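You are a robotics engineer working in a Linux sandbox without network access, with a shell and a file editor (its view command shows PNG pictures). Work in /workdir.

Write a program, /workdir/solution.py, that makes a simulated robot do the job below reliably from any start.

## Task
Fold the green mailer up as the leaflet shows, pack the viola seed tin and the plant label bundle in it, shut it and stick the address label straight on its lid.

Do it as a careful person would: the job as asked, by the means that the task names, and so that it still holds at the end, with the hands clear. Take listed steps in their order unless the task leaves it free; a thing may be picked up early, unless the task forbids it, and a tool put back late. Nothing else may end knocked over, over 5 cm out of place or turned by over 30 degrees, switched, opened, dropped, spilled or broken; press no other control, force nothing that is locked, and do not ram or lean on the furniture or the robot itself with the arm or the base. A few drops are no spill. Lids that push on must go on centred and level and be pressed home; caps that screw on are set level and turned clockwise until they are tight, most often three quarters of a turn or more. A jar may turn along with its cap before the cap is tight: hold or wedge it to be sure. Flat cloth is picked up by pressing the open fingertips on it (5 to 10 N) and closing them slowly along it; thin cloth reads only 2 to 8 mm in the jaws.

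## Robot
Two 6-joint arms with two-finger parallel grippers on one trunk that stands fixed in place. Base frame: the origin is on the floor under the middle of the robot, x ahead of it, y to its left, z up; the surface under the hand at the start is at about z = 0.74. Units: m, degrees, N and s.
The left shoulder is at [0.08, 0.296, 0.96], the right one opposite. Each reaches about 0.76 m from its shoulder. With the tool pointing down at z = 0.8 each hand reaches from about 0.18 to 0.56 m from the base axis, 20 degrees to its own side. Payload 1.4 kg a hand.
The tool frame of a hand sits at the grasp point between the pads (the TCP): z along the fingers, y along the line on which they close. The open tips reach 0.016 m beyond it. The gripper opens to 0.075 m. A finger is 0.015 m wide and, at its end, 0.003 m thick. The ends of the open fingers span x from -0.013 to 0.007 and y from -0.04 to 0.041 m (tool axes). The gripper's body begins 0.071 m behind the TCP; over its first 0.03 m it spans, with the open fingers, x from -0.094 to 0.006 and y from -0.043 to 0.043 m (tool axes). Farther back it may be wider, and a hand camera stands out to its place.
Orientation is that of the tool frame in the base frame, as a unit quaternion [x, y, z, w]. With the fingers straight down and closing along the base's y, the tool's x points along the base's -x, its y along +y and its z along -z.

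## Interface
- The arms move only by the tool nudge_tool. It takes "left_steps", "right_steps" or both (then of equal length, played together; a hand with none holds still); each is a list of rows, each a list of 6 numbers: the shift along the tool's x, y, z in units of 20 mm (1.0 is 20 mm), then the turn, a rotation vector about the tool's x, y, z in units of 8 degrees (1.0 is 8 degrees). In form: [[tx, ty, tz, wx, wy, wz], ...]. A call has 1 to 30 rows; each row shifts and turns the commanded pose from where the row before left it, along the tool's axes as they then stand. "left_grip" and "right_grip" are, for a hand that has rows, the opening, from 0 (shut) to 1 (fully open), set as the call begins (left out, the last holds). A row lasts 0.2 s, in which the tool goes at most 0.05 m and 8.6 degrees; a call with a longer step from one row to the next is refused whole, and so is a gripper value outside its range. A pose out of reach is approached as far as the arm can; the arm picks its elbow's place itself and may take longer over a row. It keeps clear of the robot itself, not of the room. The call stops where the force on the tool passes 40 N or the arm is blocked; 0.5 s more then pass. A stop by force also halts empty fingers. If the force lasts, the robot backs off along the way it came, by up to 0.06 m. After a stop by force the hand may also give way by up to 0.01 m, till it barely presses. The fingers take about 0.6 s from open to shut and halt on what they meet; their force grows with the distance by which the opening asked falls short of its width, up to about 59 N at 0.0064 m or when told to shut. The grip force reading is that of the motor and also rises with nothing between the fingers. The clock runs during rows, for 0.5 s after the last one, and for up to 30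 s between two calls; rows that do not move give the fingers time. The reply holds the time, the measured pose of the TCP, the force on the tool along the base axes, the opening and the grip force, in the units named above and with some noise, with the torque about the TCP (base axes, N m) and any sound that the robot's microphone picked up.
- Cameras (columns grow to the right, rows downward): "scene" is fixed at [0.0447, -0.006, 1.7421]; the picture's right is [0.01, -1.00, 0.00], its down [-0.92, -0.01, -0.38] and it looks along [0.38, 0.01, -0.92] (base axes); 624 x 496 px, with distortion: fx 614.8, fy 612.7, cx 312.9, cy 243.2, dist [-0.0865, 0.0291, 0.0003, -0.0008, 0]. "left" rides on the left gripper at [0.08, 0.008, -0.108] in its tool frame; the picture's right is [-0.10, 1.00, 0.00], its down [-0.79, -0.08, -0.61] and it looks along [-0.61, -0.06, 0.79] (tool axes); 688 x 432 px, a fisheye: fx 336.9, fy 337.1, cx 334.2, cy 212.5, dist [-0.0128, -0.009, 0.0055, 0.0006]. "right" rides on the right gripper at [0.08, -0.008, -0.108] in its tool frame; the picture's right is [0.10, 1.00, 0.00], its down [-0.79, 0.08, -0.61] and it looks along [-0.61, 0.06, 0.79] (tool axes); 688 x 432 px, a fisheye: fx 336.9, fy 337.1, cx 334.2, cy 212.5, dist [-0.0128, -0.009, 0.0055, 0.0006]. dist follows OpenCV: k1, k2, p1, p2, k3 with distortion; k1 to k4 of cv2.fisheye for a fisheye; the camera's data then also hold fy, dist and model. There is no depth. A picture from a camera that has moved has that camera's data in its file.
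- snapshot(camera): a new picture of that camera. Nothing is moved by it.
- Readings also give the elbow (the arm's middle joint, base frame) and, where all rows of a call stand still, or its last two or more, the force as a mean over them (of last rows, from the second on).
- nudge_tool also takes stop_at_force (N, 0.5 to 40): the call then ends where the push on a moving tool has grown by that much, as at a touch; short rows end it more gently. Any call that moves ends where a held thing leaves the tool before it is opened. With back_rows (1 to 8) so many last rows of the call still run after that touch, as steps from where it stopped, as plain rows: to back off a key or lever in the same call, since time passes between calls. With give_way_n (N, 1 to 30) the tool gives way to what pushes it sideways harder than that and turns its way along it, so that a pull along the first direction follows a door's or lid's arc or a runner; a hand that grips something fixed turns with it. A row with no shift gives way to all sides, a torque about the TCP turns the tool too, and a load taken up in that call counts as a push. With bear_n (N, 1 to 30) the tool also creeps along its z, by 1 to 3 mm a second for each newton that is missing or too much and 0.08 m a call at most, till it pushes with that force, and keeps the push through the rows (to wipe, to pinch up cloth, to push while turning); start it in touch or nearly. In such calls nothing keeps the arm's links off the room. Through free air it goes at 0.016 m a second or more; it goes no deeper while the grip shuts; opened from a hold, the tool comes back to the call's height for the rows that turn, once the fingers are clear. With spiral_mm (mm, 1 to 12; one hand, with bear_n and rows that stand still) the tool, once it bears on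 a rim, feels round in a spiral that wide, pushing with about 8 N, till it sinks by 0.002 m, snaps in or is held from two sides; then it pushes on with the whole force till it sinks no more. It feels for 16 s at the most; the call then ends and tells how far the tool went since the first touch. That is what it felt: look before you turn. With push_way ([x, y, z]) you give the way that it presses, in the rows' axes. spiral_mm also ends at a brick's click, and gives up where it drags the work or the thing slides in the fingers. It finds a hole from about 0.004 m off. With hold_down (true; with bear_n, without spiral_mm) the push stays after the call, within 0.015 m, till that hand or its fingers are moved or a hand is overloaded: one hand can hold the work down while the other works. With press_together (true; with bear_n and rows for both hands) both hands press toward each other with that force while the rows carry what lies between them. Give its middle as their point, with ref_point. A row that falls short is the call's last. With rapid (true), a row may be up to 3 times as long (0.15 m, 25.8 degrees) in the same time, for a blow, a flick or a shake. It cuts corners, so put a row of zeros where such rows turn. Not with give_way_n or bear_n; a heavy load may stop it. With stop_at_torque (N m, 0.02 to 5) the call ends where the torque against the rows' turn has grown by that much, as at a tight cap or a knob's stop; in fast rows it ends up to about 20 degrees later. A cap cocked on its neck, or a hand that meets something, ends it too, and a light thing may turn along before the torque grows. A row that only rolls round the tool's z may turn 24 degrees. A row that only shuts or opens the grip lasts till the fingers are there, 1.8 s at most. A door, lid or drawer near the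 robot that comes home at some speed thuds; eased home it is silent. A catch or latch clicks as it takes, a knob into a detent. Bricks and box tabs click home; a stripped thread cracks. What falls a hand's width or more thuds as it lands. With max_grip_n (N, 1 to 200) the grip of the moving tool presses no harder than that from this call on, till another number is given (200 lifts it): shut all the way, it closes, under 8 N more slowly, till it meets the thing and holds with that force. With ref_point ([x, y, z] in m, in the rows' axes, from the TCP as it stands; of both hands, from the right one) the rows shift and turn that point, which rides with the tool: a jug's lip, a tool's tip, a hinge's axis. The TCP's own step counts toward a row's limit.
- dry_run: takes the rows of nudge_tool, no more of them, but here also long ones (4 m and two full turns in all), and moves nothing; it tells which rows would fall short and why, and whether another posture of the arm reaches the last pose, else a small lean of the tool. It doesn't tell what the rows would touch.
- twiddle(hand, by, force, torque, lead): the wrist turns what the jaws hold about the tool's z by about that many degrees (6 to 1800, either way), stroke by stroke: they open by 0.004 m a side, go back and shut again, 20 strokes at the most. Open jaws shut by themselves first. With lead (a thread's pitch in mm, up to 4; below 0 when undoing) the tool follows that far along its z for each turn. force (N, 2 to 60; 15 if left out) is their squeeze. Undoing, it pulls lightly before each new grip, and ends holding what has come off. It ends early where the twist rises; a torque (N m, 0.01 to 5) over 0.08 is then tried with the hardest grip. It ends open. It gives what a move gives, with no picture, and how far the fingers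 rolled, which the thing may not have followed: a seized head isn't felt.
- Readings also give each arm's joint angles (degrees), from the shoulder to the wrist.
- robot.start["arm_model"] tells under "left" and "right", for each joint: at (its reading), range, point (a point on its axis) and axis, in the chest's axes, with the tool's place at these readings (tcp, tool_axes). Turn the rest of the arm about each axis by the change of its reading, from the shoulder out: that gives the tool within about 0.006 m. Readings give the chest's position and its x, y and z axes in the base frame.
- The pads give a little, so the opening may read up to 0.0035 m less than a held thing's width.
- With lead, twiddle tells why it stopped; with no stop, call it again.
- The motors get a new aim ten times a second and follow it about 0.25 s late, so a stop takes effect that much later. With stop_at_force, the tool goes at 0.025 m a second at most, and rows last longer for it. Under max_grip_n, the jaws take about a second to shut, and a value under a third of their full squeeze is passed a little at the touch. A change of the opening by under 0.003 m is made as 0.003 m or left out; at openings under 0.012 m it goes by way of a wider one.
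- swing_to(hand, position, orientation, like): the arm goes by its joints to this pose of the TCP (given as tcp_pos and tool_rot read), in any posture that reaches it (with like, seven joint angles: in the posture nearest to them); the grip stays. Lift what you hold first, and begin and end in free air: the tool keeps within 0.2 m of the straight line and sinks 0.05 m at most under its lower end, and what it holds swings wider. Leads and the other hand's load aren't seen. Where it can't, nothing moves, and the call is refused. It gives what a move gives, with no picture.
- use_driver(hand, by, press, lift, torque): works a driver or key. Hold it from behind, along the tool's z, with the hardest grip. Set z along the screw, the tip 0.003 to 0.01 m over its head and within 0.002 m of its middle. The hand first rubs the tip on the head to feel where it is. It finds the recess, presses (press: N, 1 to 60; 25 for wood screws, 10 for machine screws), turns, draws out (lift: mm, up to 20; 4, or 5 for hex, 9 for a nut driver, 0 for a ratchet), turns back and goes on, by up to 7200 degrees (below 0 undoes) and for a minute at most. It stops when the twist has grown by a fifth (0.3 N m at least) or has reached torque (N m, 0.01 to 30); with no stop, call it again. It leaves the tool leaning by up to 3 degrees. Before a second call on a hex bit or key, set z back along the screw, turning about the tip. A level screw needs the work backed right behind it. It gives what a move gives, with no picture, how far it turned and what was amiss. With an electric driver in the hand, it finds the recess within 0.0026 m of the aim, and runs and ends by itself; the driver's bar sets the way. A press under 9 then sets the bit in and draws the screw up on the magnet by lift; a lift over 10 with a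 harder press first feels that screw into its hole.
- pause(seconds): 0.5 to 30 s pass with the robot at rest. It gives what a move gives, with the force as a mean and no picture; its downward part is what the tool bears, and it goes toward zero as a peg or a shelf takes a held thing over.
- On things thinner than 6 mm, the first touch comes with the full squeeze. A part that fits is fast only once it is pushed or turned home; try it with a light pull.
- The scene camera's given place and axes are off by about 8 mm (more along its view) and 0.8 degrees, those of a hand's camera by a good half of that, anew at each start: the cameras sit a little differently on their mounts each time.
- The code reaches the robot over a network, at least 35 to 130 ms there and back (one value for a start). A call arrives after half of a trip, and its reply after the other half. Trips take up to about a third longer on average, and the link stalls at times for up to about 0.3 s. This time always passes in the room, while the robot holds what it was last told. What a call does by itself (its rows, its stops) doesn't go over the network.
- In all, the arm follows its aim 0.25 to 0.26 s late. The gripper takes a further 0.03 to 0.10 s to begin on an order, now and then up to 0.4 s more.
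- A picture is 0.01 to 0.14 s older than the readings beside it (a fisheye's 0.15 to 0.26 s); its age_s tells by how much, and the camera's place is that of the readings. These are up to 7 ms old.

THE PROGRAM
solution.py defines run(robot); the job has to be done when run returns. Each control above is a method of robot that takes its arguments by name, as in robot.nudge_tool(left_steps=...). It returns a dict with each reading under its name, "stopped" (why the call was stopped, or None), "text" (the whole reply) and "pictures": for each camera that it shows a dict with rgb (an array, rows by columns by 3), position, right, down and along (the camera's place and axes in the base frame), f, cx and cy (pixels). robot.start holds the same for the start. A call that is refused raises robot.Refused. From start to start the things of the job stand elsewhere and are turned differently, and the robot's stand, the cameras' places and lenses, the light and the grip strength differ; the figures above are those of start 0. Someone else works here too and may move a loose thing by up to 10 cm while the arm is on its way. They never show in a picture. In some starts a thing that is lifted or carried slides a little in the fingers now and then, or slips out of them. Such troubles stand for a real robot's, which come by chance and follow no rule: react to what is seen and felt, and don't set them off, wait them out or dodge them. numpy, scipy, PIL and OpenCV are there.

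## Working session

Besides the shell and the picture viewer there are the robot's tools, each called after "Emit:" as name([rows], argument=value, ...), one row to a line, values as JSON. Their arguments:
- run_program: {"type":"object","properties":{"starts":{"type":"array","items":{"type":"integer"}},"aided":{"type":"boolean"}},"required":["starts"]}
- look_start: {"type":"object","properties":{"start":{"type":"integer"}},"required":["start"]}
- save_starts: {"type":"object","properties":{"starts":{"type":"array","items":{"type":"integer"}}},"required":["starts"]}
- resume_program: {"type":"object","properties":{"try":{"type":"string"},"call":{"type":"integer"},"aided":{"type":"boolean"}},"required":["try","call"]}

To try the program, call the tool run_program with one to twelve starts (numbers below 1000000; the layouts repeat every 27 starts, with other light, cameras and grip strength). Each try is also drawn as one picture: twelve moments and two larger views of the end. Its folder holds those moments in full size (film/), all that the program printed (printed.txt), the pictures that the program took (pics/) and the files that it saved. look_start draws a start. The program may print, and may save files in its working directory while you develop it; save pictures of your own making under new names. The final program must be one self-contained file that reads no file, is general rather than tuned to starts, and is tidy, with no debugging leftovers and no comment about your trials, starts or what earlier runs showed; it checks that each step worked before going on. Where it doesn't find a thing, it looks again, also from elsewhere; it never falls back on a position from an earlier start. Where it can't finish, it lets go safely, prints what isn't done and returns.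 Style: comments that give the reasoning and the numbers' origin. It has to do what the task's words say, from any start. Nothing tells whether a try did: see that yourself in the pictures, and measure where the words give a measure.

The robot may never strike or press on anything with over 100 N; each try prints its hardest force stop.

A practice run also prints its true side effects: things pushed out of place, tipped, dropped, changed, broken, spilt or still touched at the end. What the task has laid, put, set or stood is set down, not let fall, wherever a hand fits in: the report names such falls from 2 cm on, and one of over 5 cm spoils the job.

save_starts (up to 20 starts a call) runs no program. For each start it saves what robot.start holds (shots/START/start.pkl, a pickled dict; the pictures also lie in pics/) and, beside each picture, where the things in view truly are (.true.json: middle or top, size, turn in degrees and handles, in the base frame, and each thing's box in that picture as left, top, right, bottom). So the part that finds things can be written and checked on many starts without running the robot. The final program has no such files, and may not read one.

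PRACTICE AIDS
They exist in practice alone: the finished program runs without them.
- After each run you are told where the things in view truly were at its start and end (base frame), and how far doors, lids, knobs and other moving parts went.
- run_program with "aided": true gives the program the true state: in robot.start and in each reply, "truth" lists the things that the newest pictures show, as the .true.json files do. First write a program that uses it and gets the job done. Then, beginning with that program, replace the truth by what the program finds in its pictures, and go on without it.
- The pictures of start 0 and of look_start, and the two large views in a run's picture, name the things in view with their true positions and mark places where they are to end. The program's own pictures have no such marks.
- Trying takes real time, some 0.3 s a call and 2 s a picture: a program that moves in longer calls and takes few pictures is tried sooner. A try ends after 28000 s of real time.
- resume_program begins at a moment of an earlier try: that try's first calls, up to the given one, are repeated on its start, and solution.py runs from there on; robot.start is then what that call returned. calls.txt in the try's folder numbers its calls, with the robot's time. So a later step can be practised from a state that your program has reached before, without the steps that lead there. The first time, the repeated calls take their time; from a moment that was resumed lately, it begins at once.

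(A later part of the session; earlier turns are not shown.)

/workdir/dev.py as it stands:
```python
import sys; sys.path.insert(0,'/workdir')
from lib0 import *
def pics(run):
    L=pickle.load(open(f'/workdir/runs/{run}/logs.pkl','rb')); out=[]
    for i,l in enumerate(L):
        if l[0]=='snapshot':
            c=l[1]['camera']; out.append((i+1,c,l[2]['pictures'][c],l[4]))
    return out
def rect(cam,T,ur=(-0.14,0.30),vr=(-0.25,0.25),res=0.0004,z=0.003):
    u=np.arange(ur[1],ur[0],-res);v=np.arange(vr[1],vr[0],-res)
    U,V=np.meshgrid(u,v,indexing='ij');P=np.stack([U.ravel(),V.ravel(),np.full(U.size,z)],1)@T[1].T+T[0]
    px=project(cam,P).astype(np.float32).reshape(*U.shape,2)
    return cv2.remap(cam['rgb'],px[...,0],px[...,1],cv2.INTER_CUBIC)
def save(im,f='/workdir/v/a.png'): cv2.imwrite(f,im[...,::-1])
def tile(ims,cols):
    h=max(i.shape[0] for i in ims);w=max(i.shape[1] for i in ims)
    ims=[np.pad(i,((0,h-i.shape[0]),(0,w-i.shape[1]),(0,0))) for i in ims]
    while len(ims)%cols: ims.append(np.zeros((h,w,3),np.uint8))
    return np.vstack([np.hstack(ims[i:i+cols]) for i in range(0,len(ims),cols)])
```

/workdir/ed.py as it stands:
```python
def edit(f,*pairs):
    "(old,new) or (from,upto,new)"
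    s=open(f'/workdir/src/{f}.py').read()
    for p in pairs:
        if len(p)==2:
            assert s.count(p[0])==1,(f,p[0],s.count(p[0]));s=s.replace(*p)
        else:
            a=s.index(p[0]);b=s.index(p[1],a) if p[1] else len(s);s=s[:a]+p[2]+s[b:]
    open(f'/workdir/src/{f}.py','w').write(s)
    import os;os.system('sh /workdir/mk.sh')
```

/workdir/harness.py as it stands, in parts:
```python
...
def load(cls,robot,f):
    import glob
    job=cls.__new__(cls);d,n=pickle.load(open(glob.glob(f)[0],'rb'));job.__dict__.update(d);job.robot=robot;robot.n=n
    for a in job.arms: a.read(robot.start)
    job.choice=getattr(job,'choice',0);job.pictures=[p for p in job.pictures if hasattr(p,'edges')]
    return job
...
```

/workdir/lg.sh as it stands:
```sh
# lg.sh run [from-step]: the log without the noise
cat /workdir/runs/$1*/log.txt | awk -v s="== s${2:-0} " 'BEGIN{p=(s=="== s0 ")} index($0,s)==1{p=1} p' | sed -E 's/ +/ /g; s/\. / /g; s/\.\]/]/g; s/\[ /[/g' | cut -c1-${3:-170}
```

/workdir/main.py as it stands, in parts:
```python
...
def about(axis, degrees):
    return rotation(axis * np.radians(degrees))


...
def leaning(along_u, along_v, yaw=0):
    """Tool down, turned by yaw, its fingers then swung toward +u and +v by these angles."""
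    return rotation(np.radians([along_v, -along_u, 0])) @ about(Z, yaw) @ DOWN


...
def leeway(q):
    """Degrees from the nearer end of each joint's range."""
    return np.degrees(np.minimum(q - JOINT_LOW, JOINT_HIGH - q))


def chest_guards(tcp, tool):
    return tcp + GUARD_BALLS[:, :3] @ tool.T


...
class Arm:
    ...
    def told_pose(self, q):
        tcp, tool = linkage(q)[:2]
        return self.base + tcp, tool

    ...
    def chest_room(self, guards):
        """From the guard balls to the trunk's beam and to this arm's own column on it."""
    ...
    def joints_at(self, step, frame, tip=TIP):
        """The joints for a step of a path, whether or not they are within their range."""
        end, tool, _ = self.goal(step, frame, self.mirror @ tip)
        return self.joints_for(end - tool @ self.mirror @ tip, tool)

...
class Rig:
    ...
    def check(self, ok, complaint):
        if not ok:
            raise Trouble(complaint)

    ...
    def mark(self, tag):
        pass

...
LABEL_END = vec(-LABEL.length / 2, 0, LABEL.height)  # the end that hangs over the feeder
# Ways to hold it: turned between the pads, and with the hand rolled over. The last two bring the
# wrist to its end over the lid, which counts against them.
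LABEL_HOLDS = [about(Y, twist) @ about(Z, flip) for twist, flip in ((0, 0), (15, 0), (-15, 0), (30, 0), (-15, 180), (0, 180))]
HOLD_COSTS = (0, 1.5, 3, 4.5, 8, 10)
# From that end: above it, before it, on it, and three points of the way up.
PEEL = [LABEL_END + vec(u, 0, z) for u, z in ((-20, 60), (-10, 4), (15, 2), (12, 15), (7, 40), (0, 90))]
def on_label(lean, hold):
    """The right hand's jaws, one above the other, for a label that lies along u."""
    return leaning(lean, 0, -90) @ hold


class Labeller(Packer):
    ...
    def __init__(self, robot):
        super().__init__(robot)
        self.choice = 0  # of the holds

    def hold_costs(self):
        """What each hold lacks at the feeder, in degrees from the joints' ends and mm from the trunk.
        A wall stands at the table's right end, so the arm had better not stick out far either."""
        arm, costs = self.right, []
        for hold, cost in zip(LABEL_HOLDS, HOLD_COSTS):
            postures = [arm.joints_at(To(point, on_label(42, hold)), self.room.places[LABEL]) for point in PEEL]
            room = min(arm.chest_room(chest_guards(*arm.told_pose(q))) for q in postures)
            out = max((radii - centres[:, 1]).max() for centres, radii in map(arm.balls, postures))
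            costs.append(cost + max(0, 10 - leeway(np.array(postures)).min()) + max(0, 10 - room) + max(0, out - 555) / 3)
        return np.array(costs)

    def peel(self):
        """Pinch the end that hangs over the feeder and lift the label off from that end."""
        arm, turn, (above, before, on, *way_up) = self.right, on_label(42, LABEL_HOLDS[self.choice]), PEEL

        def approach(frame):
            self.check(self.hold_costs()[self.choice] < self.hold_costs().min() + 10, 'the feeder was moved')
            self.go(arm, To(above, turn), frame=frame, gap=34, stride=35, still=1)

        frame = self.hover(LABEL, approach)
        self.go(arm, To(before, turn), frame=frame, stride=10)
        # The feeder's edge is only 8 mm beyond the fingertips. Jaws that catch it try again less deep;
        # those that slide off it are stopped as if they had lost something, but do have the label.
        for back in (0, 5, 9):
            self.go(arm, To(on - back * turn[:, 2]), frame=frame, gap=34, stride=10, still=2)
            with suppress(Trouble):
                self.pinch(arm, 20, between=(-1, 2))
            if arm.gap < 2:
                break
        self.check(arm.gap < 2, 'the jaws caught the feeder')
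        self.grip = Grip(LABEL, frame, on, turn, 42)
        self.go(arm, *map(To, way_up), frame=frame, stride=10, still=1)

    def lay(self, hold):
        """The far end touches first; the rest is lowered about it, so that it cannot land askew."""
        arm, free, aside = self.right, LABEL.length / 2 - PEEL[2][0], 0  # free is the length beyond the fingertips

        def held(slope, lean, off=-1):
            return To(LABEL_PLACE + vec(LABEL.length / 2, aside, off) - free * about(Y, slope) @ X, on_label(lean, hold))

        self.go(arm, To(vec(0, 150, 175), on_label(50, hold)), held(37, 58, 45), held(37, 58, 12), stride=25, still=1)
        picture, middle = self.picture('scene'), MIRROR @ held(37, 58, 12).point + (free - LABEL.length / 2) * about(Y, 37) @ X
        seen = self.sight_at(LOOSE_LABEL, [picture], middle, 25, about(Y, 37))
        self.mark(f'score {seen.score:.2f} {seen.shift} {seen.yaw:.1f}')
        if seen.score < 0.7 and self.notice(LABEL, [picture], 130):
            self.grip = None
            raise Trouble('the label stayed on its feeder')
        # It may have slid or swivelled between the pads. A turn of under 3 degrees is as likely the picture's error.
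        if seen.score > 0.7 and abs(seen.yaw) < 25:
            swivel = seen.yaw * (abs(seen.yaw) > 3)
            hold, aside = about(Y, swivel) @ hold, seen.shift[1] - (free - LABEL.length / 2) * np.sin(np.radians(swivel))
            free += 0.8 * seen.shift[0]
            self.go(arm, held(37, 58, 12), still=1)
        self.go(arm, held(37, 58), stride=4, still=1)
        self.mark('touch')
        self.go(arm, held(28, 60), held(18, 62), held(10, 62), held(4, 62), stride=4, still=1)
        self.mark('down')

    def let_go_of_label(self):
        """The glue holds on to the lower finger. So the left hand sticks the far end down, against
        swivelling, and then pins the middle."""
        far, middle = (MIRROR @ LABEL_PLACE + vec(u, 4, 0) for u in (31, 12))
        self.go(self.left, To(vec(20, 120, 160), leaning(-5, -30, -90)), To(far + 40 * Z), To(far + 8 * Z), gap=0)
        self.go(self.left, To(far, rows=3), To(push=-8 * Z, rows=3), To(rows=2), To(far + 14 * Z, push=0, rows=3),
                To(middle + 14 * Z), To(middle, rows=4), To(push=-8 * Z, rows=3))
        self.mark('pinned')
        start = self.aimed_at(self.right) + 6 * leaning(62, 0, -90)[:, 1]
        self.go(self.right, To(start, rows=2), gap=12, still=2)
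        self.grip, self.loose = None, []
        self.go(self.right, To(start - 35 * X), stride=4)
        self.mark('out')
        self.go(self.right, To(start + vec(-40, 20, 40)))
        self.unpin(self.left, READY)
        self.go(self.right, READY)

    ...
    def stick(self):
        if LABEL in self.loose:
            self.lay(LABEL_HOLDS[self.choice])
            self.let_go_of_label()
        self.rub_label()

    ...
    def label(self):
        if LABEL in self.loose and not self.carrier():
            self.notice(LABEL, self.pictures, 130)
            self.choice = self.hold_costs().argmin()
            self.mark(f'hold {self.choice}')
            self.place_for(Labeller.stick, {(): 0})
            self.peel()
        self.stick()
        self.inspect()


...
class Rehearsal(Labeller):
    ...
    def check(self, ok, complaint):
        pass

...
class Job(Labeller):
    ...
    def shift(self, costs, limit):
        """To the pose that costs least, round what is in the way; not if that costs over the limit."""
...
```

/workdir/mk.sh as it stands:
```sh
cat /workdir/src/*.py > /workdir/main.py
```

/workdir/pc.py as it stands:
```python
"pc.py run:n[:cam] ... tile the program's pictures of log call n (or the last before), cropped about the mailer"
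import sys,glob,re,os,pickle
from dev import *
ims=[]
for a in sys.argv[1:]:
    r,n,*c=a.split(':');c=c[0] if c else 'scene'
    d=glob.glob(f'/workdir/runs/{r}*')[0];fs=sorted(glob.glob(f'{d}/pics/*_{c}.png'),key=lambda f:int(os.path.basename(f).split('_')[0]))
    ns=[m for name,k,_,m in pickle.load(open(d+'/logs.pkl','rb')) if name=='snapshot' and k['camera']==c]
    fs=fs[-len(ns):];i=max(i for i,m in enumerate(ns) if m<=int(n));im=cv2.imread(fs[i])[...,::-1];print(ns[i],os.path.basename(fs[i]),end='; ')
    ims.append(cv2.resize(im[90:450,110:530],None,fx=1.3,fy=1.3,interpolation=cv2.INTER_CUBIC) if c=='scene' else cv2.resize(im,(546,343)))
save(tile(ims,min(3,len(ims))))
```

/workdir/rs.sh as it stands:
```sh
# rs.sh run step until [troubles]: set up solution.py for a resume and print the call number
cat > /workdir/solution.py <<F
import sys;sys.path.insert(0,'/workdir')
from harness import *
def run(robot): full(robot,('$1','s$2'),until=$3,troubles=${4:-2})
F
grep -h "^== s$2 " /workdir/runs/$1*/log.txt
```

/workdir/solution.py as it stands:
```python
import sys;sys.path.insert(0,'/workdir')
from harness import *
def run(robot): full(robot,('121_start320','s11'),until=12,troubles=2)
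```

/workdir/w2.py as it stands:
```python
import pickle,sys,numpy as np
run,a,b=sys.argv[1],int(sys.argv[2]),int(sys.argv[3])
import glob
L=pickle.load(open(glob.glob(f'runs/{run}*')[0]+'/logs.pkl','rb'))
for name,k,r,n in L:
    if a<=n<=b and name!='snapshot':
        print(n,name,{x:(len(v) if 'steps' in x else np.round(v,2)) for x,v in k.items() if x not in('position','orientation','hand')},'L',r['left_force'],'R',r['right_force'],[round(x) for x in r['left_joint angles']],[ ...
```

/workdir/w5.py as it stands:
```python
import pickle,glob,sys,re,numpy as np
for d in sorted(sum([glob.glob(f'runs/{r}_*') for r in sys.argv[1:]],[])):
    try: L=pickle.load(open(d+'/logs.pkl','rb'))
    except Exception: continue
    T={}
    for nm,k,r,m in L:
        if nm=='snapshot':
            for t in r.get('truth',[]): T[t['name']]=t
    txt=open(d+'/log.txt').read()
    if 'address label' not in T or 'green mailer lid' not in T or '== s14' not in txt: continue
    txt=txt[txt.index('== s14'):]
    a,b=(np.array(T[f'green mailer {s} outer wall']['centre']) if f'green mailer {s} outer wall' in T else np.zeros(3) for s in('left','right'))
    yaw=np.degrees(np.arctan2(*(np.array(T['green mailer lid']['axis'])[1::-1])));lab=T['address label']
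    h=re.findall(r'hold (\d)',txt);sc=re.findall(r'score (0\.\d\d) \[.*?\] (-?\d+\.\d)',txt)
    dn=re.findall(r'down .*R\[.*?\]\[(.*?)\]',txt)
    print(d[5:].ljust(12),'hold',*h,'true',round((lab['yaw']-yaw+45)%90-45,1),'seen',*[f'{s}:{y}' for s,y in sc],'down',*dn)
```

```bash
cd /workdir && python - <<'E'
import glob,pickle,os
from dev import *
ims=[]
for r,n in(('121_start325',590),('121_start325',592),('121_start325',595),('121_start326',566),('121_start326',568),('121_start326',571)):
    d=glob.glob(f'/workdir/runs/{r}*')[0];fs=sorted(glob.glob(f'{d}/pics/*_scene.png'),key=lambda f:int(os.path.basename(f).split('_')[0]))
    L=[(m,rr) for name,k,rr,m in pickle.load(open(d+'/logs.pkl','rb')) if name=='snapshot' and k['camera']=='scene']
    fs=fs[-len(L):];i=max(i for i,(m,_) in enumerate(L) if m<=n);im=cv2.imread(fs[i])[...,::-1]
    b=[t for t in L[i][1]['truth'] if t['name']=='address label'][0]
    bb=b.get('box') or b.get('picture_box') or [v for v in b.values() if isinstance(v,list) and len(v)==4][0]
    cx,cy=int((bb[0]+bb[2])/2),int((bb[1]+bb[3])/2)
    c=im[max(0,cy-70):cy+70,max(0,cx-90):cx+70];c=(255*(c/255.)**0.6).astype(np.uint8)
    ims.append(cv2.resize(c,(544,476),interpolation=cv2.INTER_CUBIC))
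save(tile(ims,3))
E
python w2.py 121_start325 586 598
```

```text
588 nudge_tool {'right_steps': 2} L [1.1, 0.0, -0.1] R [0.1, -1.2, -0.2] [7, 16, 0, 115, 36, 67, 12] [61, 52, 0, 79, 57, 151, -12] 
589 nudge_tool {'right_steps': 5} L [1.2, -0.1, 0.3] R [0.6, -0.3, -0.2] [7, 16, 0, 115, 36, 67, 12] [61, 53, 0, 80, 54, 151, -11] 
591 nudge_tool {'right_steps': 13} L [1.1, -0.2, -0.2] R [-1.4, -4.6, 5.9] [7, 16, 0, 115, 36, 67, 12] [64, 58, 0, 82, 51, 155, -4] 
593 nudge_tool {'left_grip': np.float64(0.0), 'max_grip_n': np.int64(200), 'left_steps': 24} L [0.8, 1.8, 4.7] R [-0.9, -1.4, 4.0] [36, 50, 0, 71, 44, 63, -46] [64, 58, 0, 82, 51, 156, -4] 
594 nudge_tool {'left_steps': 19} L [-1.9, 3.8, 17.1] R [-0.3, -3.4, 4.4] [37, 46, 0, 78, 41, 63, -45] [64, 58, 0, 82, 51, 156, -4] 
596 nudge_tool {'right_grip': np.float64(0.16), 'right_steps': 4} L [-1.9, 3.5, 16.7] R [-1.6, 0.4, 1.8] [37, 46, 0, 78, 41, 63, -45] [63, 57, 0, 82, 51, 156, -6] 
597 nudge_tool {'right_steps': 9} L [-0.4, 3.2, 15.3] R [0.8, 3.1, -1.3] [37, 46, 0, 78, 41, 63, -45] [67, 56, 0, 85, 56, 153, 3] Traceback (most recent call last):
  File "<stdin>", line 9, in <module>
IndexError: list index out of range
```

View /workdir/v/a.png

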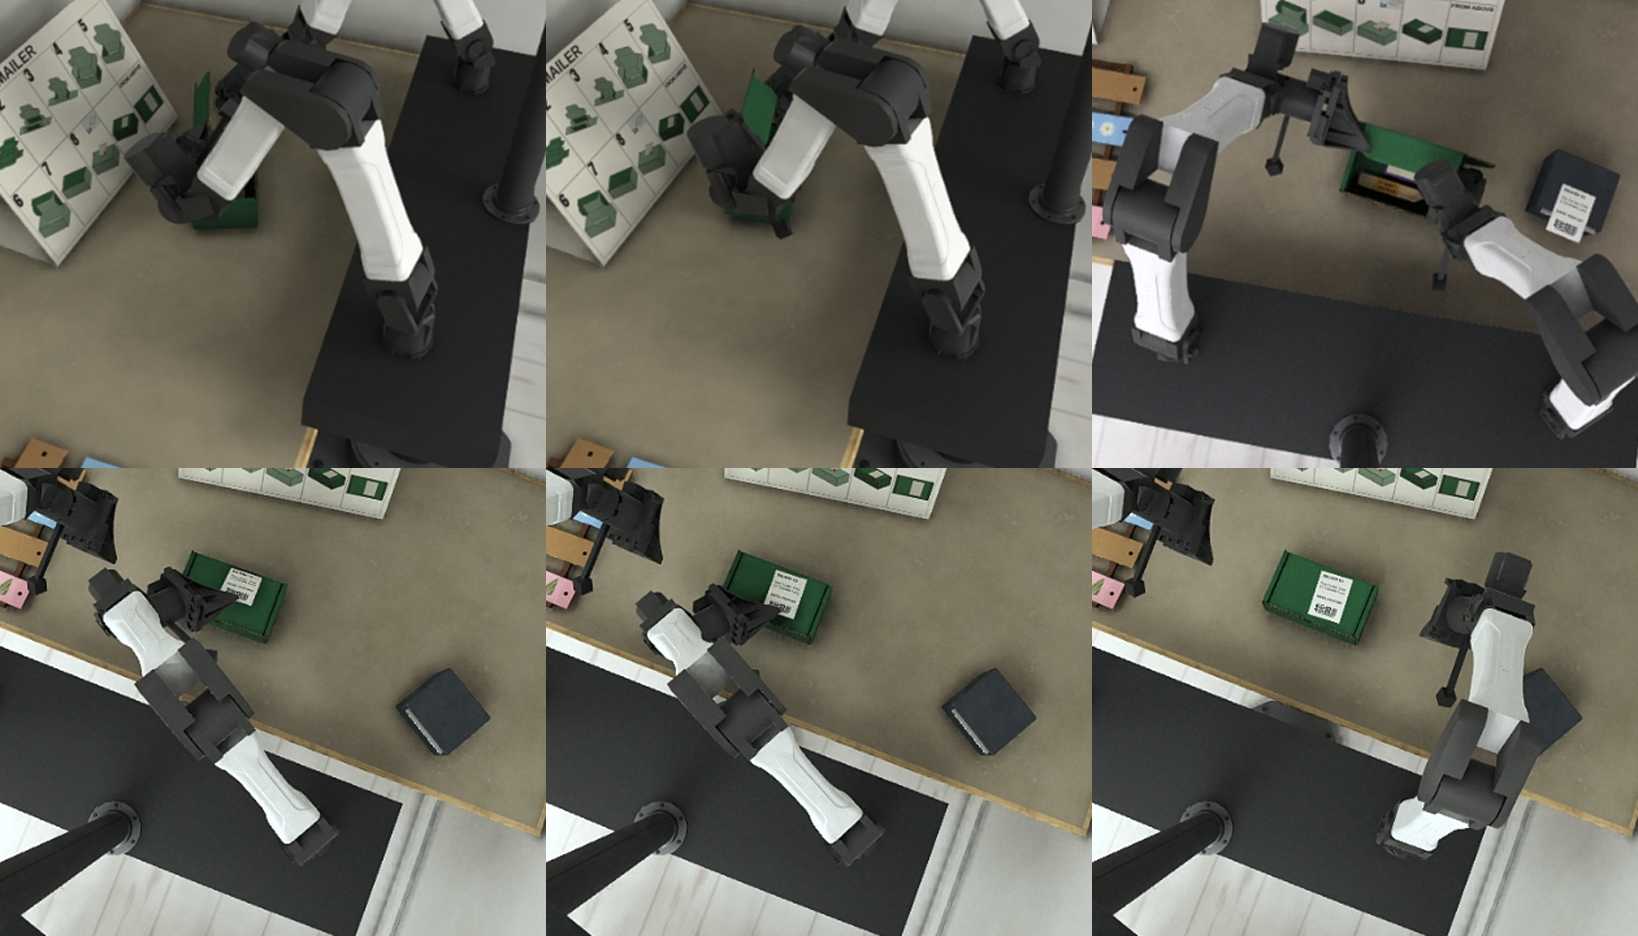

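```bash
cd /workdir && python - <<'E'
from ed import edit
edit('9_label',('''# Ways to hold it: turned between the pads, and with the hand rolled over. The last two bring the
# wrist to its end over the lid, which counts against them.
LABEL_HOLDS = [about(Y, twist) @ about(Z, flip) for twist, flip in ((0, 0), (15, 0), (-15, 0), (30, 0), (-15, 180), (0, 180))]
HOLD_COSTS = (0, 1.5, 3, 4.5, 8, 10)
''','''# Ways to hold it: turned between the pads, and with the hand rolled over, which brings the wrist to
# its end over the lid and so costs more. lean is the hand's at the lid: turned by 30 degrees, it
# has to be steeper, or the fingers' thick side rests on the lid's edge.
Hold = namedtuple('Hold', 'twist flip lean cost')
HOLDS = (Hold(0, 0, 62, 0), Hold(15, 0, 62, 1.5), Hold(-15, 0, 62, 3), Hold(30, 0, 50, 4.5), Hold(-15, 180, 62, 8), Hold(0, 180, 62, 10))
'''),
("    return leaning(lean, 0, -90) @ hold\n","    return leaning(lean, 0, -90) @ about(Y, hold.twist) @ about(Z, hold.flip)\n"),
("        self.choice = 0  # of the holds\n","        self.hold = HOLDS[0]\n"),
('''    def hold_costs(self):
        """What each hold lacks at the feeder, in degrees from the joints' ends and mm from the trunk.
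        A wall stands at the table's right end, so the arm had better not stick out far either."""
        arm, costs = self.right, []
        for hold, cost in zip(LABEL_HOLDS, HOLD_COSTS):
            postures = [arm.joints_at(To(point, on_label(42, hold)), self.room.places[LABEL]) for point in PEEL]
            room = min(arm.chest_room(chest_guards(*arm.told_pose(q))) for q in postures)
            out = max((radii - centres[:, 1]).max() for centres, radii in map(arm.balls, postures))
            costs.append(cost + max(0, 10 - leeway(np.array(postures)).min()) + max(0, 10 - room) + max(0, out - 555) / 3)
        return np.array(costs)
''','''    def cost_of(self, hold):
        """What a hold lacks at the feeder, in degrees from the joints' ends and mm from the trunk.
        A wall stands at the table's right end, so the arm had better not stick out far either."""
        arm = self.right
        postures = [arm.joints_at(To(point, on_label(42, hold)), self.room.places[LABEL]) for point in PEEL]
        room = min(arm.chest_room(chest_guards(*arm.told_pose(q))) for q in postures)
        out = max((radii - centres[:, 1]).max() for centres, radii in map(arm.balls, postures))
        return hold.cost + max(0, 10 - leeway(np.array(postures)).min()) + max(0, 10 - room) + max(0, out - 555) / 3
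'''),
("on_label(42, LABEL_HOLDS[self.choice]), PEEL","on_label(42, self.hold), PEEL"),
("self.check(self.hold_costs()[self.choice] < self.hold_costs().min() + 10,","self.check(self.cost_of(self.hold) < min(map(self.cost_of, HOLDS)) + 10,"),
('''        def held(slope, lean, off=-1):
            return To(LABEL_PLACE + vec(LABEL.length / 2, aside, off) - free * about(Y, slope) @ X, on_label(lean, hold))

        self.go(arm, To(vec(0, 150, 175), on_label(50, hold)), held(37, 58, 45), held(37, 58, 12), stride=25, still=1)
        picture, middle = self.picture('scene'), MIRROR @ held(37, 58, 12).point + (free''','''        def held(slope, off=-1):
            return To(LABEL_PLACE + vec(LABEL.length / 2, aside, off) - free * about(Y, slope) @ X,
                      on_label(hold.lean - max(0, slope - 18) / 5, hold))

        self.go(arm, To(vec(0, 150, 175), on_label(50, hold)), held(37, 45), held(37, 12), stride=25, still=1)
        picture, middle = self.picture('scene'), MIRROR @ held(37, 12).point + (free'''),
('''        # It may have slid or swivelled between the pads. A turn of under 3 degrees is as likely the picture's error.
        if seen.score > 0.7 and abs(seen.yaw) < 25:
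            swivel = seen.yaw * (abs(seen.yaw) > 3)
            hold, aside = about(Y, swivel) @ hold, seen.shift[1] - (free - LABEL.length / 2) * np.sin(np.radians(swivel))
            free += 0.8 * seen.shift[0]
            self.go(arm, held(37, 58, 12), still=1)
        self.go(arm, held(37, 58), stride=4, still=1)
        self.mark('touch')
        self.go(arm, held(28, 60), held(18, 62), held(10, 62), held(4, 62), stride=4, still=1)
''','''        if seen.score > 0.7 and abs(seen.yaw) < 25:  # it may have slid or swivelled between the pads
            hold = hold._replace(twist=hold.twist + seen.yaw)
            aside = seen.shift[1] - (free - LABEL.length / 2) * np.sin(np.radians(seen.yaw))
            free += 0.8 * seen.shift[0]
            self.go(arm, held(37, 12), still=1)
        self.go(arm, held(37), stride=4, still=1)
        self.mark('touch')
        self.go(arm, *map(held, (28, 18, 10, 4)), stride=4, still=1)
'''),
("6 * leaning(62, 0, -90)[:, 1]","6 * leaning(self.hold.lean, 0, -90)[:, 1]"),
("self.lay(LABEL_HOLDS[self.choice])","self.lay(self.hold)"),
('''            self.choice = self.hold_costs().argmin()
            self.mark(f'hold {self.choice}')
''','''            self.hold = min(HOLDS, key=self.cost_of)
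            self.mark(f'hold {HOLDS.index(self.hold)}')
'''))
E
sh rs.sh 121_start325 14 14 2
```

```text
== s14 stick on the label call 569 clock 1067.3 MB 463
```

Emit:
resume_program(try="121_start325", call=569, aided=true)

```text
start 325: the program ran to its end; ended at 1140 s after 36 calls; force stops 2, the hardest at 40 N; side effects: none; picture: runs/129_start325/film.png
truly, at the start (base frame, m): green mailer middle [0.343, -0.104, 0.741], turned -105.0 degrees; viola seed tin middle [0.35, 0.261, 0.748], turned -95.0 degrees; green mailer inside top [0.347, -0.105, 0.743], turned -105.0 degrees; plant label bundle middle [0.423, 0.219, 0.748], turned -75.0 degrees; address label middle [0.309, -0.447, 0.815], turned -121.0 degrees; green mailer left inner wall middle [0.393, 0.081, 0.741], turned to 0.0 degrees (shut 90.0, open 0.0); green mailer left wall top middle [0.384, 0.049, 0.741], turned to 0.0 degrees (shut 90.0, open 0.0); green mailer left front ear middle [0.293, 0.027, 0.741], turned to -0.0 degrees (shut 90.0, open 0.0); green mailer left outer wall middle [0.375, 0.016, 0.741], turned to -0.0 degrees (shut 90.0, open 0.0); green mailer right outer wall middle [0.312, -0.224, 0.741], turned to -0.0 degrees (shut 90.0, open 0.0); green mailer right wall top middle [0.303, -0.257, 0.741], turned to 0.0 degrees (shut 90.0, open 0.0); green mailer left back ear middle [0.452, -0.016, 0.741], turned to 0.0 degrees (shut 90.0, open 0.0); green mailer right inner wall middle [0.294, -0.289, 0.741], turned to 0.0 degrees (shut 90.0, open 0.0); green mailer right back ear middle [0.394, -0.235, 0.741], turned to 0.0 degrees (shut 90.0, open 0.0); green mailer right front ear middle [0.234, -0.192, 0.741], turned to -0.0 degrees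 (shut 90.0, open 0.0); green mailer front wall middle [0.263, -0.083, 0.741], turned to 0.0 degrees (shut 90.0, open 0.0)
truly, at the end (base frame, m): address label middle [0.36, -0.002, 0.802], turned -88.0 degrees; green mailer right wall top middle [0.371, -0.07, 0.802], turned to 91.9 degrees (shut 90.0, open 0.0); green mailer left wall top middle [0.362, 0.11, 0.802], turned to 93.8 degrees (shut 90.0, open 0.0); green mailer right outer wall middle [0.371, -0.073, 0.772], turned to 89.6 degrees (shut 90.0, open 0.0); green mailer left outer wall middle [0.362, 0.113, 0.772], turned to 89.6 degrees (shut 90.0, open 0.0); green mailer right lid wing middle [0.372, -0.062, 0.778], turned to 89.0 degrees (shut 90.0, open 0.0); green mailer right inner wall middle [0.371, -0.066, 0.772], turned to 87.4 degrees (shut 90.0, open 0.0); green mailer left lid wing middle [0.363, 0.102, 0.778], turned to 89.0 degrees (shut 90.0, open 0.0); green mailer left inner wall middle [0.362, 0.106, 0.772], turned to 85.5 degrees (shut 90.0, open 0.0); green mailer lid middle [0.367, 0.02, 0.8], turned to 91.4 degrees (shut 90.0, open 0.0); green mailer front wall middle [0.313, 0.017, 0.772], turned to 89.3 degrees (shut 90.0, open 0.0); green mailer back wall middle [0.419, 0.023, 0.772], turned to 91.1 degrees (shut 90.0, open 0.0); cover card middle [0.358, 0.435, 0.751], turned -89.0 degrees; pink blotter middle [0.273, 0.435, 0.751], turned -91.0 degrees; batten rest middle [0.406, 0.435, 0.744], turned -90.0 degrees; blue blotter middle [0.443, 0.435, 0.751], turned -89.0 degrees
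truly, parts that move: green mailer left inner wall turns from 90 (shut) to 0 (open) degrees: 0 at the start, -0.1 to 110.9 on the way, 85.5 at the end; green mailer left wall top turns from 90 (shut) to 0 (open) degrees: 0 at the start, 0 to 95 on the way, 93.8 at the end; green mailer left front ear turns from 90 (shut) to 0 (open) degrees: -0 at the start, -25.8 to 159 on the way, 89.5 at the end; green mailer left outer wall turns from 90 (shut) to 0 (open) degrees: -0 at the start, -0.1 to 90.4 on the way, 89.6 at the end; green mailer right outer wall turns from 90 (shut) to 0 (open) degrees: -0 at the start, -5.4 to 90.6 on the way, 89.6 at the end; green mailer right wall top turns from 90 (shut) to 0 (open) degrees: 0 at the start, 0 to 99.4 on the way, 91.9 at the end; green mailer left back ear turns from 90 (shut) to 0 (open) degrees: 0 at the start, -30.5 to 163.6 on the way, 89.5 at the end; green mailer right inner wall turns from 90 (shut) to 0 (open) degrees: 0 at the start, -0.1 to 109.4 on the way, 87.4 at the end
The mailer is folded, packed, shut and labelled.
```

```bash
cd /workdir && sh lg.sh 129_ 14 200; python w5.py 129; sh rs.sh 121_start326 14 14 2
```

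```text
== s14 stick on the label call 569 clock 0 MB 104
570 hold 3 liw=86 riw=87 llw=88 rwt=92 lwt=94 | d [-1 -2] 0 L[3 170 131][-4 -1 -1]g52.3 R[-14 185 121][3 -1 1]g0.0
576 pinched l=91 | d [-1 -2] 0 L[3 170 131][-5 -1 -1]g52.3 R[-100 451 81][8 2 4]g0.5
580 score 0.60 [-17 -4.5 0 ] -0.3 | d [-1 -2] 0 L[3 170 131][-5 -1 -1]g52.3 R[-14 17 114][0 -2 -1]g0.5
582 touch | d [-1 -2] 0 L[3 170 131][-5 -1 -1]g52.3 R[-15 18 101][-1 -1 -1]g0.5
584 down tf=92 l=88 | d [-1 -2] 0 L[3 170 131][-5 -1 -1]g52.3 R[-28 20 71][1 1 6]g0.5
587 pinned tf=88 fw=89 l=91 | d [-1 -1] 0 L[5 -16 64][-6 -1 3]g0.0 R[-27 19 70][1 0 5]g0.5
590 out | d [-1 -1] 0 L[5 -16 64][-6 -1 3]g0.0 R[-59 18 72][1 -1 2]g12.5
604 LOOK [366 21 3] lwt=82 rwt=82 liw=98 riw=98 ex 0.77
605 score 0.81 [-5.5 -3 0 ] 2.3 liw=86 riw=87 rwt=92 lwt=94 | d [-0 -1] 0 
129_start325 hold 3 true -0.9 seen 0.60:-0.3 0.81:2.3 down 1 1 6
== s14 stick on the label call 545 clock 1035.6 MB 476
```

Emit:
resume_program(try="121_start326", call=545, aided=true)

```text
start 326: the program ran to its end; ended at 1109 s after 37 calls; force stops 0; side effects: none; picture: runs/130_start326/film.png
truly, at the start (base frame, m): green mailer middle [0.365, -0.032, 0.741], turned -77.0 degrees; viola seed tin middle [0.429, 0.368, 0.748], turned -160.0 degrees; green mailer inside top [0.369, -0.031, 0.743], turned -77.0 degrees; plant label bundle middle [0.458, 0.235, 0.748], turned 170.0 degrees; address label middle [0.461, -0.363, 0.815], turned -71.0 degrees; green mailer front wall middle [0.284, -0.051, 0.741], turned to 0.0 degrees (shut 90.0, open 0.0); green mailer left wall top middle [0.329, 0.122, 0.741], turned to 0.0 degrees (shut 90.0, open 0.0); green mailer left inner wall middle [0.321, 0.154, 0.741],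 turned to 0.0 degrees (shut 90.0, open 0.0); green mailer right front ear middle [0.311, -0.161, 0.741], turned to -0.0 degrees (shut 90.0, open 0.0); green mailer left outer wall middle [0.337, 0.089, 0.741], turned to -0.0 degrees (shut 90.0, open 0.0); green mailer left front ear middle [0.259, 0.059, 0.741], turned to -0.0 degrees (shut 90.0, open 0.0); green mailer left back ear middle [0.42, 0.097, 0.741], turned to 0.0 degrees (shut 90.0, open 0.0); green mailer right outer wall middle [0.394, -0.153, 0.741], turned to -0.0 degrees (shut 90.0, open 0.0); green mailer right wall top middle [0.401, -0.186, 0.741], turned to 0.0 degrees (shut 90.0, open 0.0); green mailer right inner wall middle [0.409, -0.218, 0.741], turned to 0.0 degrees (shut 90.0, open 0.0); green mailer back wall middle [0.447, -0.013, 0.741], turned to -0.0 degrees (shut 90.0, open 0.0)
truly, at the end (base frame, m): address label middle [0.368, -0.018, 0.802], turned -96.0 degrees; green mailer right wall top middle [0.354, -0.087, 0.802], turned to 91.5 degrees (shut 90.0, open 0.0); green mailer left wall top middle [0.371, 0.093, 0.803], turned to 81.1 degrees (shut 90.0, open 0.0); green mailer right outer wall middle [0.354, -0.09, 0.772], turned to 89.6 degrees (shut 90.0, open 0.0); green mailer left outer wall middle [0.371, 0.096, 0.772], turned to 89.6 degrees (shut 90.0, open 0.0); green mailer right inner wall middle [0.355, -0.083, 0.772], turned to 87.9 degrees (shut 90.0, open 0.0); green mailer right lid wing middle [0.356, -0.079, 0.778], turned to 90.9 degrees (shut 90.0, open 0.0); green mailer left inner wall middle [0.37, 0.089, 0.774], turned to 98.2 degrees (shut 90.0, open 0.0); green mailer left lid wing middle [0.371, 0.085, 0.778], turned to 89.1 degrees (shut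 90.0, open 0.0); green mailer lid middle [0.363, 0.003, 0.8], turned to 91.3 degrees (shut 90.0, open 0.0); green mailer front wall middle [0.309, 0.008, 0.772], turned to 89.3 degrees (shut 90.0, open 0.0); green mailer back wall middle [0.415, -0.002, 0.772], turned to 91.1 degrees (shut 90.0, open 0.0); label feeder middle [0.499, -0.35, 0.777], turned -71.0 degrees; pink blotter middle [0.323, 0.535, 0.751], turned -91.0 degrees; cover card middle [0.408, 0.535, 0.751], turned -89.0 degrees; batten rest middle [0.456, 0.535, 0.744], turned -90.0 degrees
truly, parts that move: green mailer front wall turns from 90 (shut) to 0 (open) degrees: 0 at the start, 0 to 147 on the way, 89.3 at the end; green mailer left wall top turns from 90 (shut) to 0 (open) degrees: 0 at the start, -0.4 to 90.7 on the way, 81.1 at the end; green mailer left inner wall turns from 90 (shut) to 0 (open) degrees: 0 at the start, -0.1 to 110.9 on the way, 98.2 at the end; green mailer right front ear turns from 90 (shut) to 0 (open) degrees: -0 at the start, -27.9 to 157.6 on the way, 89.5 at the end; green mailer left outer wall turns from 90 (shut) to 0 (open) degrees: -0 at the start, -6.2 to 90.4 on the way, 89.6 at the end; green mailer left front ear turns from 90 (shut) to 0 (open) degrees: -0 at the start, -33.1 to 167 on the way, 89.5 at the end; green mailer left back ear turns from 90 (shut) to 0 (open) degrees: 0 at the start, -25.8 to 166.8 on the way, 89.5 at the end; green mailer right outer wall turns from 90 (shut) to 0 (open) degrees: -0 at the start, -1.3 to 90.5 on the way, 89.6 at the end
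The mailer is folded, packed, shut and labelled.
```

```bash
cd /workdir && sh lg.sh 130_ 14 200; python w5.py 130; python pc.py 129_:580 129_:584 129_:605 130_:563 130_:568 130_:600
```

```text
== s14 stick on the label call 545 clock 0 MB 104
546 hold 3 rwt=92 riw=88 | d [-1 2] 0 R[1 172 130][-3 -1 -3]g52.4
552 pinched l=91 fw=89 | d [-1 2] 0 R[101 370 85][6 0 8]g0.4
556 score 0.71 [-4 2 0] 2.6 | d [-1 2] 0 R[-18 18 113][-3 -1 -2]g0.4
559 touch | d [-1 2] 0 R[-15 19 98][-4 -1 -2]g0.4
561 down | d [-2 2] 0 R[-26 19 75][-1 -1 10]g0.4
564 pinned l=89 tf=91 | d [-2 3] 0 L[10 -11 67][-1 4 6]g0.0 R[-26 19 74][0 -1 9]g0.4
567 out l=92 tf=88 | d [-3 3] -1 L[9 -11 66][-2 4 5]g0.0 R[-59 16 72][-2 -3 3]g12.5
581 LOOK [365 0 -6] fw=92 rwt=82 riw=98 ex 0.75
582 score 0.83 [7 -1 0] -1.4 rwt=92 fw=89 riw=88 | d [-0 2] 0 
130_start326 hold 3 true -0.9 seen 0.71:2.6 0.83:-1.4 down -1 -1 10
580 635_scene.png; 584 639_scene.png; 605 660_scene.png; 561 613_scene.png; 567 619_scene.png; 582 634_scene.png; 
```

View /workdir/v/a.png

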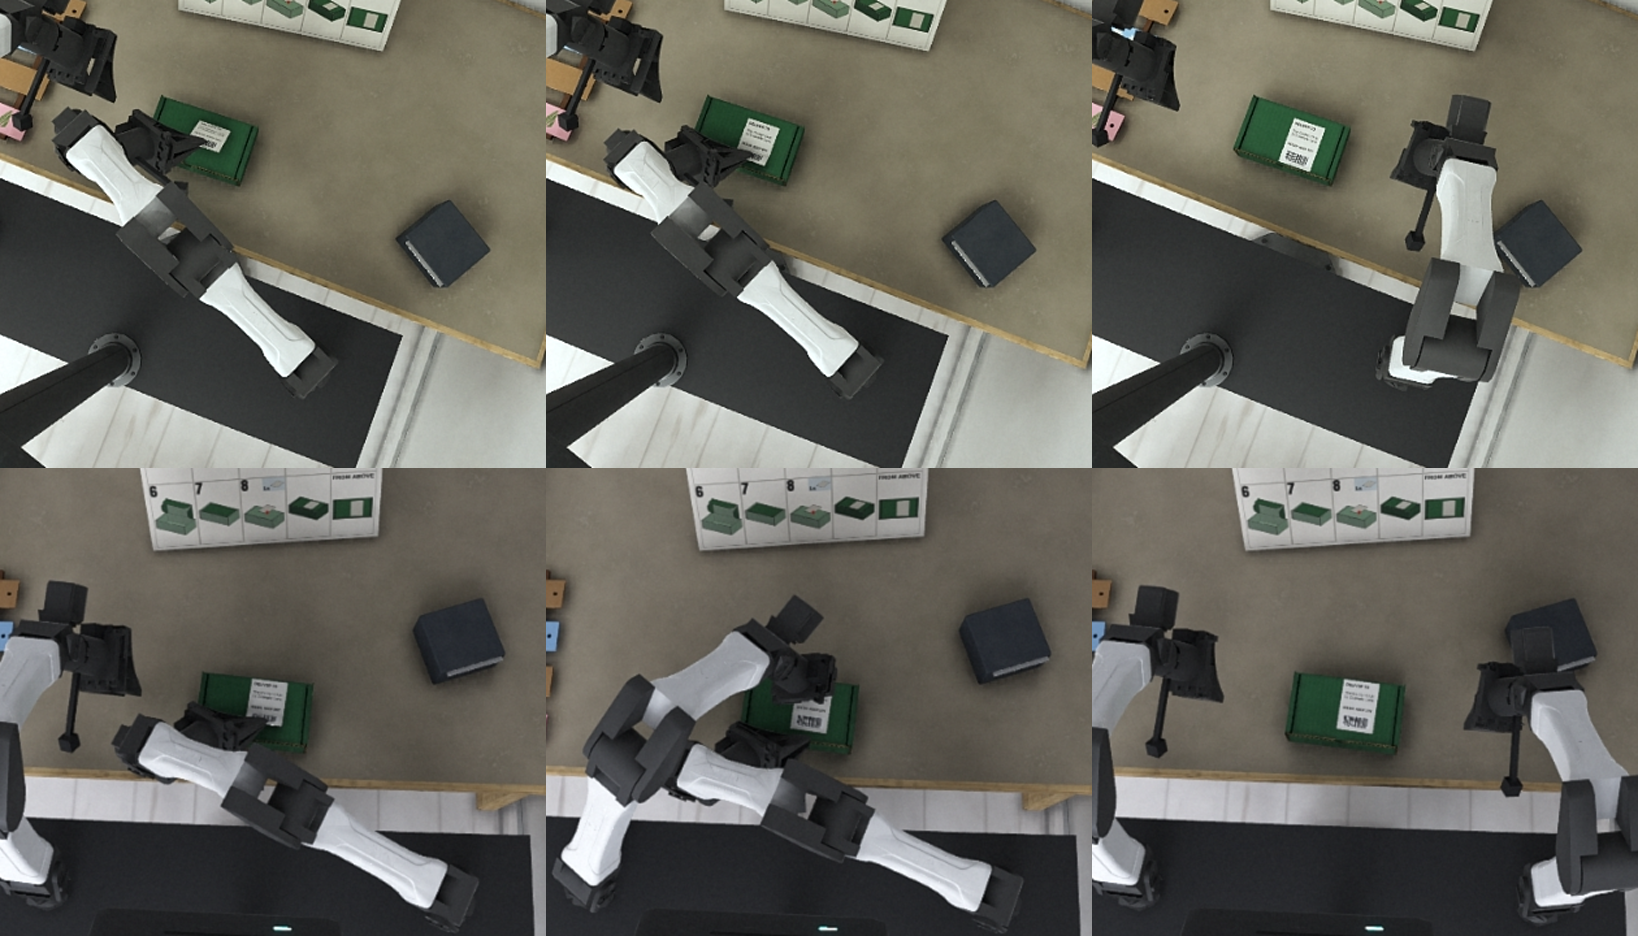

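```bash
cd /workdir && python - <<'E'
from ed import edit
edit('9_label',("on_label(hold.lean - max(0, slope - 18) / 5, hold))","on_label(np.interp(slope, (18, 37), (hold.lean, 58)), hold))"))
E
sh rs.sh 121_start326 14 14 2
```

```text
== s14 stick on the label call 545 clock 1035.6 MB 476
```

Emit:
resume_program(try="121_start326", call=545, aided=true)

```text
start 326: the program ran to its end; ended at 1109 s after 37 calls; force stops 0; side effects: none; picture: runs/131_start326/film.png
truly, at the start (base frame, m): green mailer middle [0.365, -0.032, 0.741], turned -77.0 degrees; viola seed tin middle [0.429, 0.368, 0.748], turned -160.0 degrees; green mailer inside top [0.369, -0.031, 0.743], turned -77.0 degrees; plant label bundle middle [0.458, 0.235, 0.748], turned 170.0 degrees; address label middle [0.461, -0.363, 0.815], turned -71.0 degrees; green mailer front wall middle [0.284, -0.051, 0.741], turned to 0.0 degrees (shut 90.0, open 0.0); green mailer left wall top middle [0.329, 0.122, 0.741], turned to 0.0 degrees (shut 90.0, open 0.0); green mailer left inner wall middle [0.321, 0.154, 0.741], turned to 0.0 degrees (shut 90.0, open 0.0); green mailer right front ear middle [0.311, -0.161, 0.741], turned to -0.0 degrees (shut 90.0, open 0.0); green mailer left outer wall middle [0.337, 0.089, 0.741], turned to -0.0 degrees (shut 90.0, open 0.0); green mailer left front ear middle [0.259, 0.059, 0.741], turned to -0.0 degrees (shut 90.0, open 0.0); green mailer left back ear middle [0.42, 0.097, 0.741], turned to 0.0 degrees (shut 90.0, open 0.0); green mailer right outer wall middle [0.394, -0.153, 0.741], turned to -0.0 degrees (shut 90.0, open 0.0); green mailer right wall top middle [0.401, -0.186, 0.741], turned to 0.0 degrees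 (shut 90.0, open 0.0); green mailer right inner wall middle [0.409, -0.218, 0.741], turned to 0.0 degrees (shut 90.0, open 0.0); green mailer back wall middle [0.447, -0.013, 0.741], turned to -0.0 degrees (shut 90.0, open 0.0)
truly, at the end (base frame, m): address label middle [0.361, -0.019, 0.802], turned -94.0 degrees; green mailer right wall top middle [0.356, -0.089, 0.802], turned to 91.5 degrees (shut 90.0, open 0.0); green mailer left wall top middle [0.369, 0.091, 0.803], turned to 80.9 degrees (shut 90.0, open 0.0); green mailer right outer wall middle [0.355, -0.092, 0.772], turned to 89.6 degrees (shut 90.0, open 0.0); green mailer left outer wall middle [0.369, 0.094, 0.772], turned to 89.6 degrees (shut 90.0, open 0.0); green mailer right inner wall middle [0.356, -0.085, 0.772], turned to 87.8 degrees (shut 90.0, open 0.0); green mailer right lid wing middle [0.357, -0.081, 0.778], turned to 90.9 degrees (shut 90.0, open 0.0); green mailer left inner wall middle [0.368, 0.087, 0.774], turned to 98.4 degrees (shut 90.0, open 0.0); green mailer lid middle [0.363, 0.001, 0.8], turned to 91.5 degrees (shut 90.0, open 0.0); green mailer front wall middle [0.308, 0.005, 0.772], turned to 89.3 degrees (shut 90.0, open 0.0); green mailer back wall middle [0.415, -0.003, 0.772], turned to 91.1 degrees (shut 90.0, open 0.0); label feeder middle [0.499, -0.349, 0.777], turned -71.0 degrees; pink blotter middle [0.323, 0.535, 0.751], turned -91.0 degrees; cover card middle [0.408, 0.535, 0.751], turned -89.0 degrees; batten rest middle [0.456, 0.535, 0.744], turned -90.0 degrees; blue blotter middle [0.493, 0.535, 0.751], turned -89.0 degrees
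truly, parts that move: green mailer front wall turns from 90 (shut) to 0 (open) degrees: 0 at the start, 0 to 89.3 on the way, 89.3 at the end; green mailer left wall top turns from 90 (shut) to 0 (open) degrees: 0 at the start, 0 to 80.9 on the way, 80.9 at the end; green mailer left inner wall turns from 90 (shut) to 0 (open) degrees: 0 at the start, 0 to 98.4 on the way, 98.4 at the end; green mailer right front ear turns from 90 (shut) to 0 (open) degrees: -0 at the start, -0 to -0 on the way, -0 at the end; green mailer left outer wall turns from 90 (shut) to 0 (open) degrees: -0 at the start, -0 to 89.6 on the way, 89.6 at the end; green mailer left front ear turns from 90 (shut) to 0 (open) degrees: -0 at the start, -0 to -0 on the way, -0 at the end; green mailer left back ear turns from 90 (shut) to 0 (open) degrees: 0 at the start, 0 to 0 on the way, 0 at the end; green mailer right outer wall turns from 90 (shut) to 0 (open) degrees: -0 at the start, -0 to 89.6 on the way, 89.6 at the end
The mailer is folded, packed, shut and labelled.
```

```bash
cd /workdir && sh lg.sh 131_ 14 200; python w5.py 131; sh rs.sh 121_start325 14 14 2
```

```text
== s14 stick on the label call 545 clock 0 MB 104
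546 hold 3 l=91 fw=89 rwt=92 riw=88 | d [-1 2] 0 R[1 172 130][-3 -1 -3]g52.4
552 pinched | d [-1 2] 0 R[102 370 86][6 -1 9]g0.4
556 score 0.78 [3.5 3 -0 ] 1.1 | d [-1 2] 0 R[-18 17 115][-3 -2 0]g0.4
559 touch | d [-1 2] 0 R[-21 20 102][-4 -2 -2]g0.4
561 down | d [-2 1] 0 R[-34 20 71][-3 -1 6]g0.4
564 pinned | d [-2 1] 0 L[12 -12 66][1 3 5]g0.0 R[-34 20 72][-3 -1 7]g0.4
567 out | d [-3 1] 0 L[12 -12 66][1 3 5]g0.0 R[-65 18 71][-3 -3 1]g12.2
581 LOOK [365 -3 -5] l=88 rwt=82 riw=98 ex 0.72
582 score 0.83 [-1 -0 0] 0.3 l=92 rwt=92 riw=88 | d [-1 2] 0 
131_start326 hold 3 true 0.0 seen 0.78:1.1 0.83:0.3 down -3 -1  6
== s14 stick on the label call 569 clock 1067.3 MB 463
```

Emit:
resume_program(try="121_start325", call=569, aided=true)

```text
start 325: the program ran to its end; ended at 1141 s after 37 calls; force stops 0; side effects: none; picture: runs/132_start325/film.png
truly, at the start (base frame, m): green mailer middle [0.343, -0.104, 0.741], turned -105.0 degrees; viola seed tin middle [0.35, 0.261, 0.748], turned -95.0 degrees; green mailer inside top [0.347, -0.105, 0.743], turned -105.0 degrees; plant label bundle middle [0.423, 0.219, 0.748], turned -75.0 degrees; address label middle [0.309, -0.447, 0.815], turned -121.0 degrees; green mailer left inner wall middle [0.393, 0.081, 0.741], turned to 0.0 degrees (shut 90.0, open 0.0); green mailer left wall top middle [0.384, 0.049, 0.741], turned to 0.0 degrees (shut 90.0, open 0.0); green mailer left front ear middle [0.293, 0.027, 0.741], turned to -0.0 degrees (shut 90.0, open 0.0); green mailer left outer wall middle [0.375, 0.016, 0.741], turned to -0.0 degrees (shut 90.0, open 0.0); green mailer right outer wall middle [0.312, -0.224, 0.741], turned to -0.0 degrees (shut 90.0, open 0.0); green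 mailer right wall top middle [0.303, -0.257, 0.741], turned to 0.0 degrees (shut 90.0, open 0.0); green mailer left back ear middle [0.452, -0.016, 0.741], turned to 0.0 degrees (shut 90.0, open 0.0); green mailer right inner wall middle [0.294, -0.289, 0.741], turned to 0.0 degrees (shut 90.0, open 0.0); green mailer right back ear middle [0.394, -0.235, 0.741], turned to 0.0 degrees (shut 90.0, open 0.0); green mailer right front ear middle [0.234, -0.192, 0.741], turned to -0.0 degrees (shut 90.0, open 0.0); green mailer front wall middle [0.263, -0.083, 0.741], turned to 0.0 degrees (shut 90.0, open 0.0)
truly, at the end (base frame, m): address label middle [0.365, 0.002, 0.802], turned -88.0 degrees; green mailer right wall top middle [0.368, -0.071, 0.802], turned to 92.0 degrees (shut 90.0, open 0.0); green mailer left wall top middle [0.36, 0.109, 0.802], turned to 93.7 degrees (shut 90.0, open 0.0); green mailer right outer wall middle [0.368, -0.075, 0.772], turned to 89.6 degrees (shut 90.0, open 0.0); green mailer left outer wall middle [0.36, 0.112, 0.772], turned to 89.6 degrees (shut 90.0, open 0.0); green mailer right lid wing middle [0.368, -0.063, 0.778], turned to 89.0 degrees (shut 90.0, open 0.0); green mailer right inner wall middle [0.367, -0.067, 0.772], turned to 87.4 degrees (shut 90.0, open 0.0); green mailer left lid wing middle [0.362, 0.101, 0.778], turned to 89.0 degrees (shut 90.0, open 0.0); green mailer left inner wall middle [0.36, 0.105, 0.772], turned to 85.6 degrees (shut 90.0, open 0.0); green mailer lid middle [0.364, 0.019, 0.8], turned to 91.4 degrees (shut 90.0, open 0.0); green mailer tuck flap middle [0.313, 0.017, 0.771], turned to 88.1 degrees (shut 90.0, open 0.0); green mailer front wall middle [0.31, 0.017, 0.772], turned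 to 89.3 degrees (shut 90.0, open 0.0); green mailer back wall middle [0.417, 0.021, 0.772], turned to 91.1 degrees (shut 90.0, open 0.0); cover card middle [0.358, 0.435, 0.751], turned -89.0 degrees; pink blotter middle [0.273, 0.435, 0.751], turned -91.0 degrees; batten rest middle [0.406, 0.435, 0.744], turned -90.0 degrees
truly, parts that move: green mailer left inner wall turns from 90 (shut) to 0 (open) degrees: 0 at the start, 0 to 85.6 on the way, 85.6 at the end; green mailer left wall top turns from 90 (shut) to 0 (open) degrees: 0 at the start, 0 to 94.3 on the way, 93.7 at the end; green mailer left front ear turns from 90 (shut) to 0 (open) degrees: -0 at the start, -0 to -0 on the way, -0 at the end; green mailer left outer wall turns from 90 (shut) to 0 (open) degrees: -0 at the start, -0 to 89.6 on the way, 89.6 at the end; green mailer right outer wall turns from 90 (shut) to 0 (open) degrees: -0 at the start, -0 to 89.6 on the way, 89.6 at the end; green mailer right wall top turns from 90 (shut) to 0 (open) degrees: 0 at the start, 0 to 92 on the way, 92 at the end; green mailer left back ear turns from 90 (shut) to 0 (open) degrees: 0 at the start, 0 to 0 on the way, 0 at the end; green mailer right inner wall turns from 90 (shut) to 0 (open) degrees: 0 at the start, 0 to 87.4 on the way, 87.4 at the end
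The mailer is folded, packed, shut and labelled.
```

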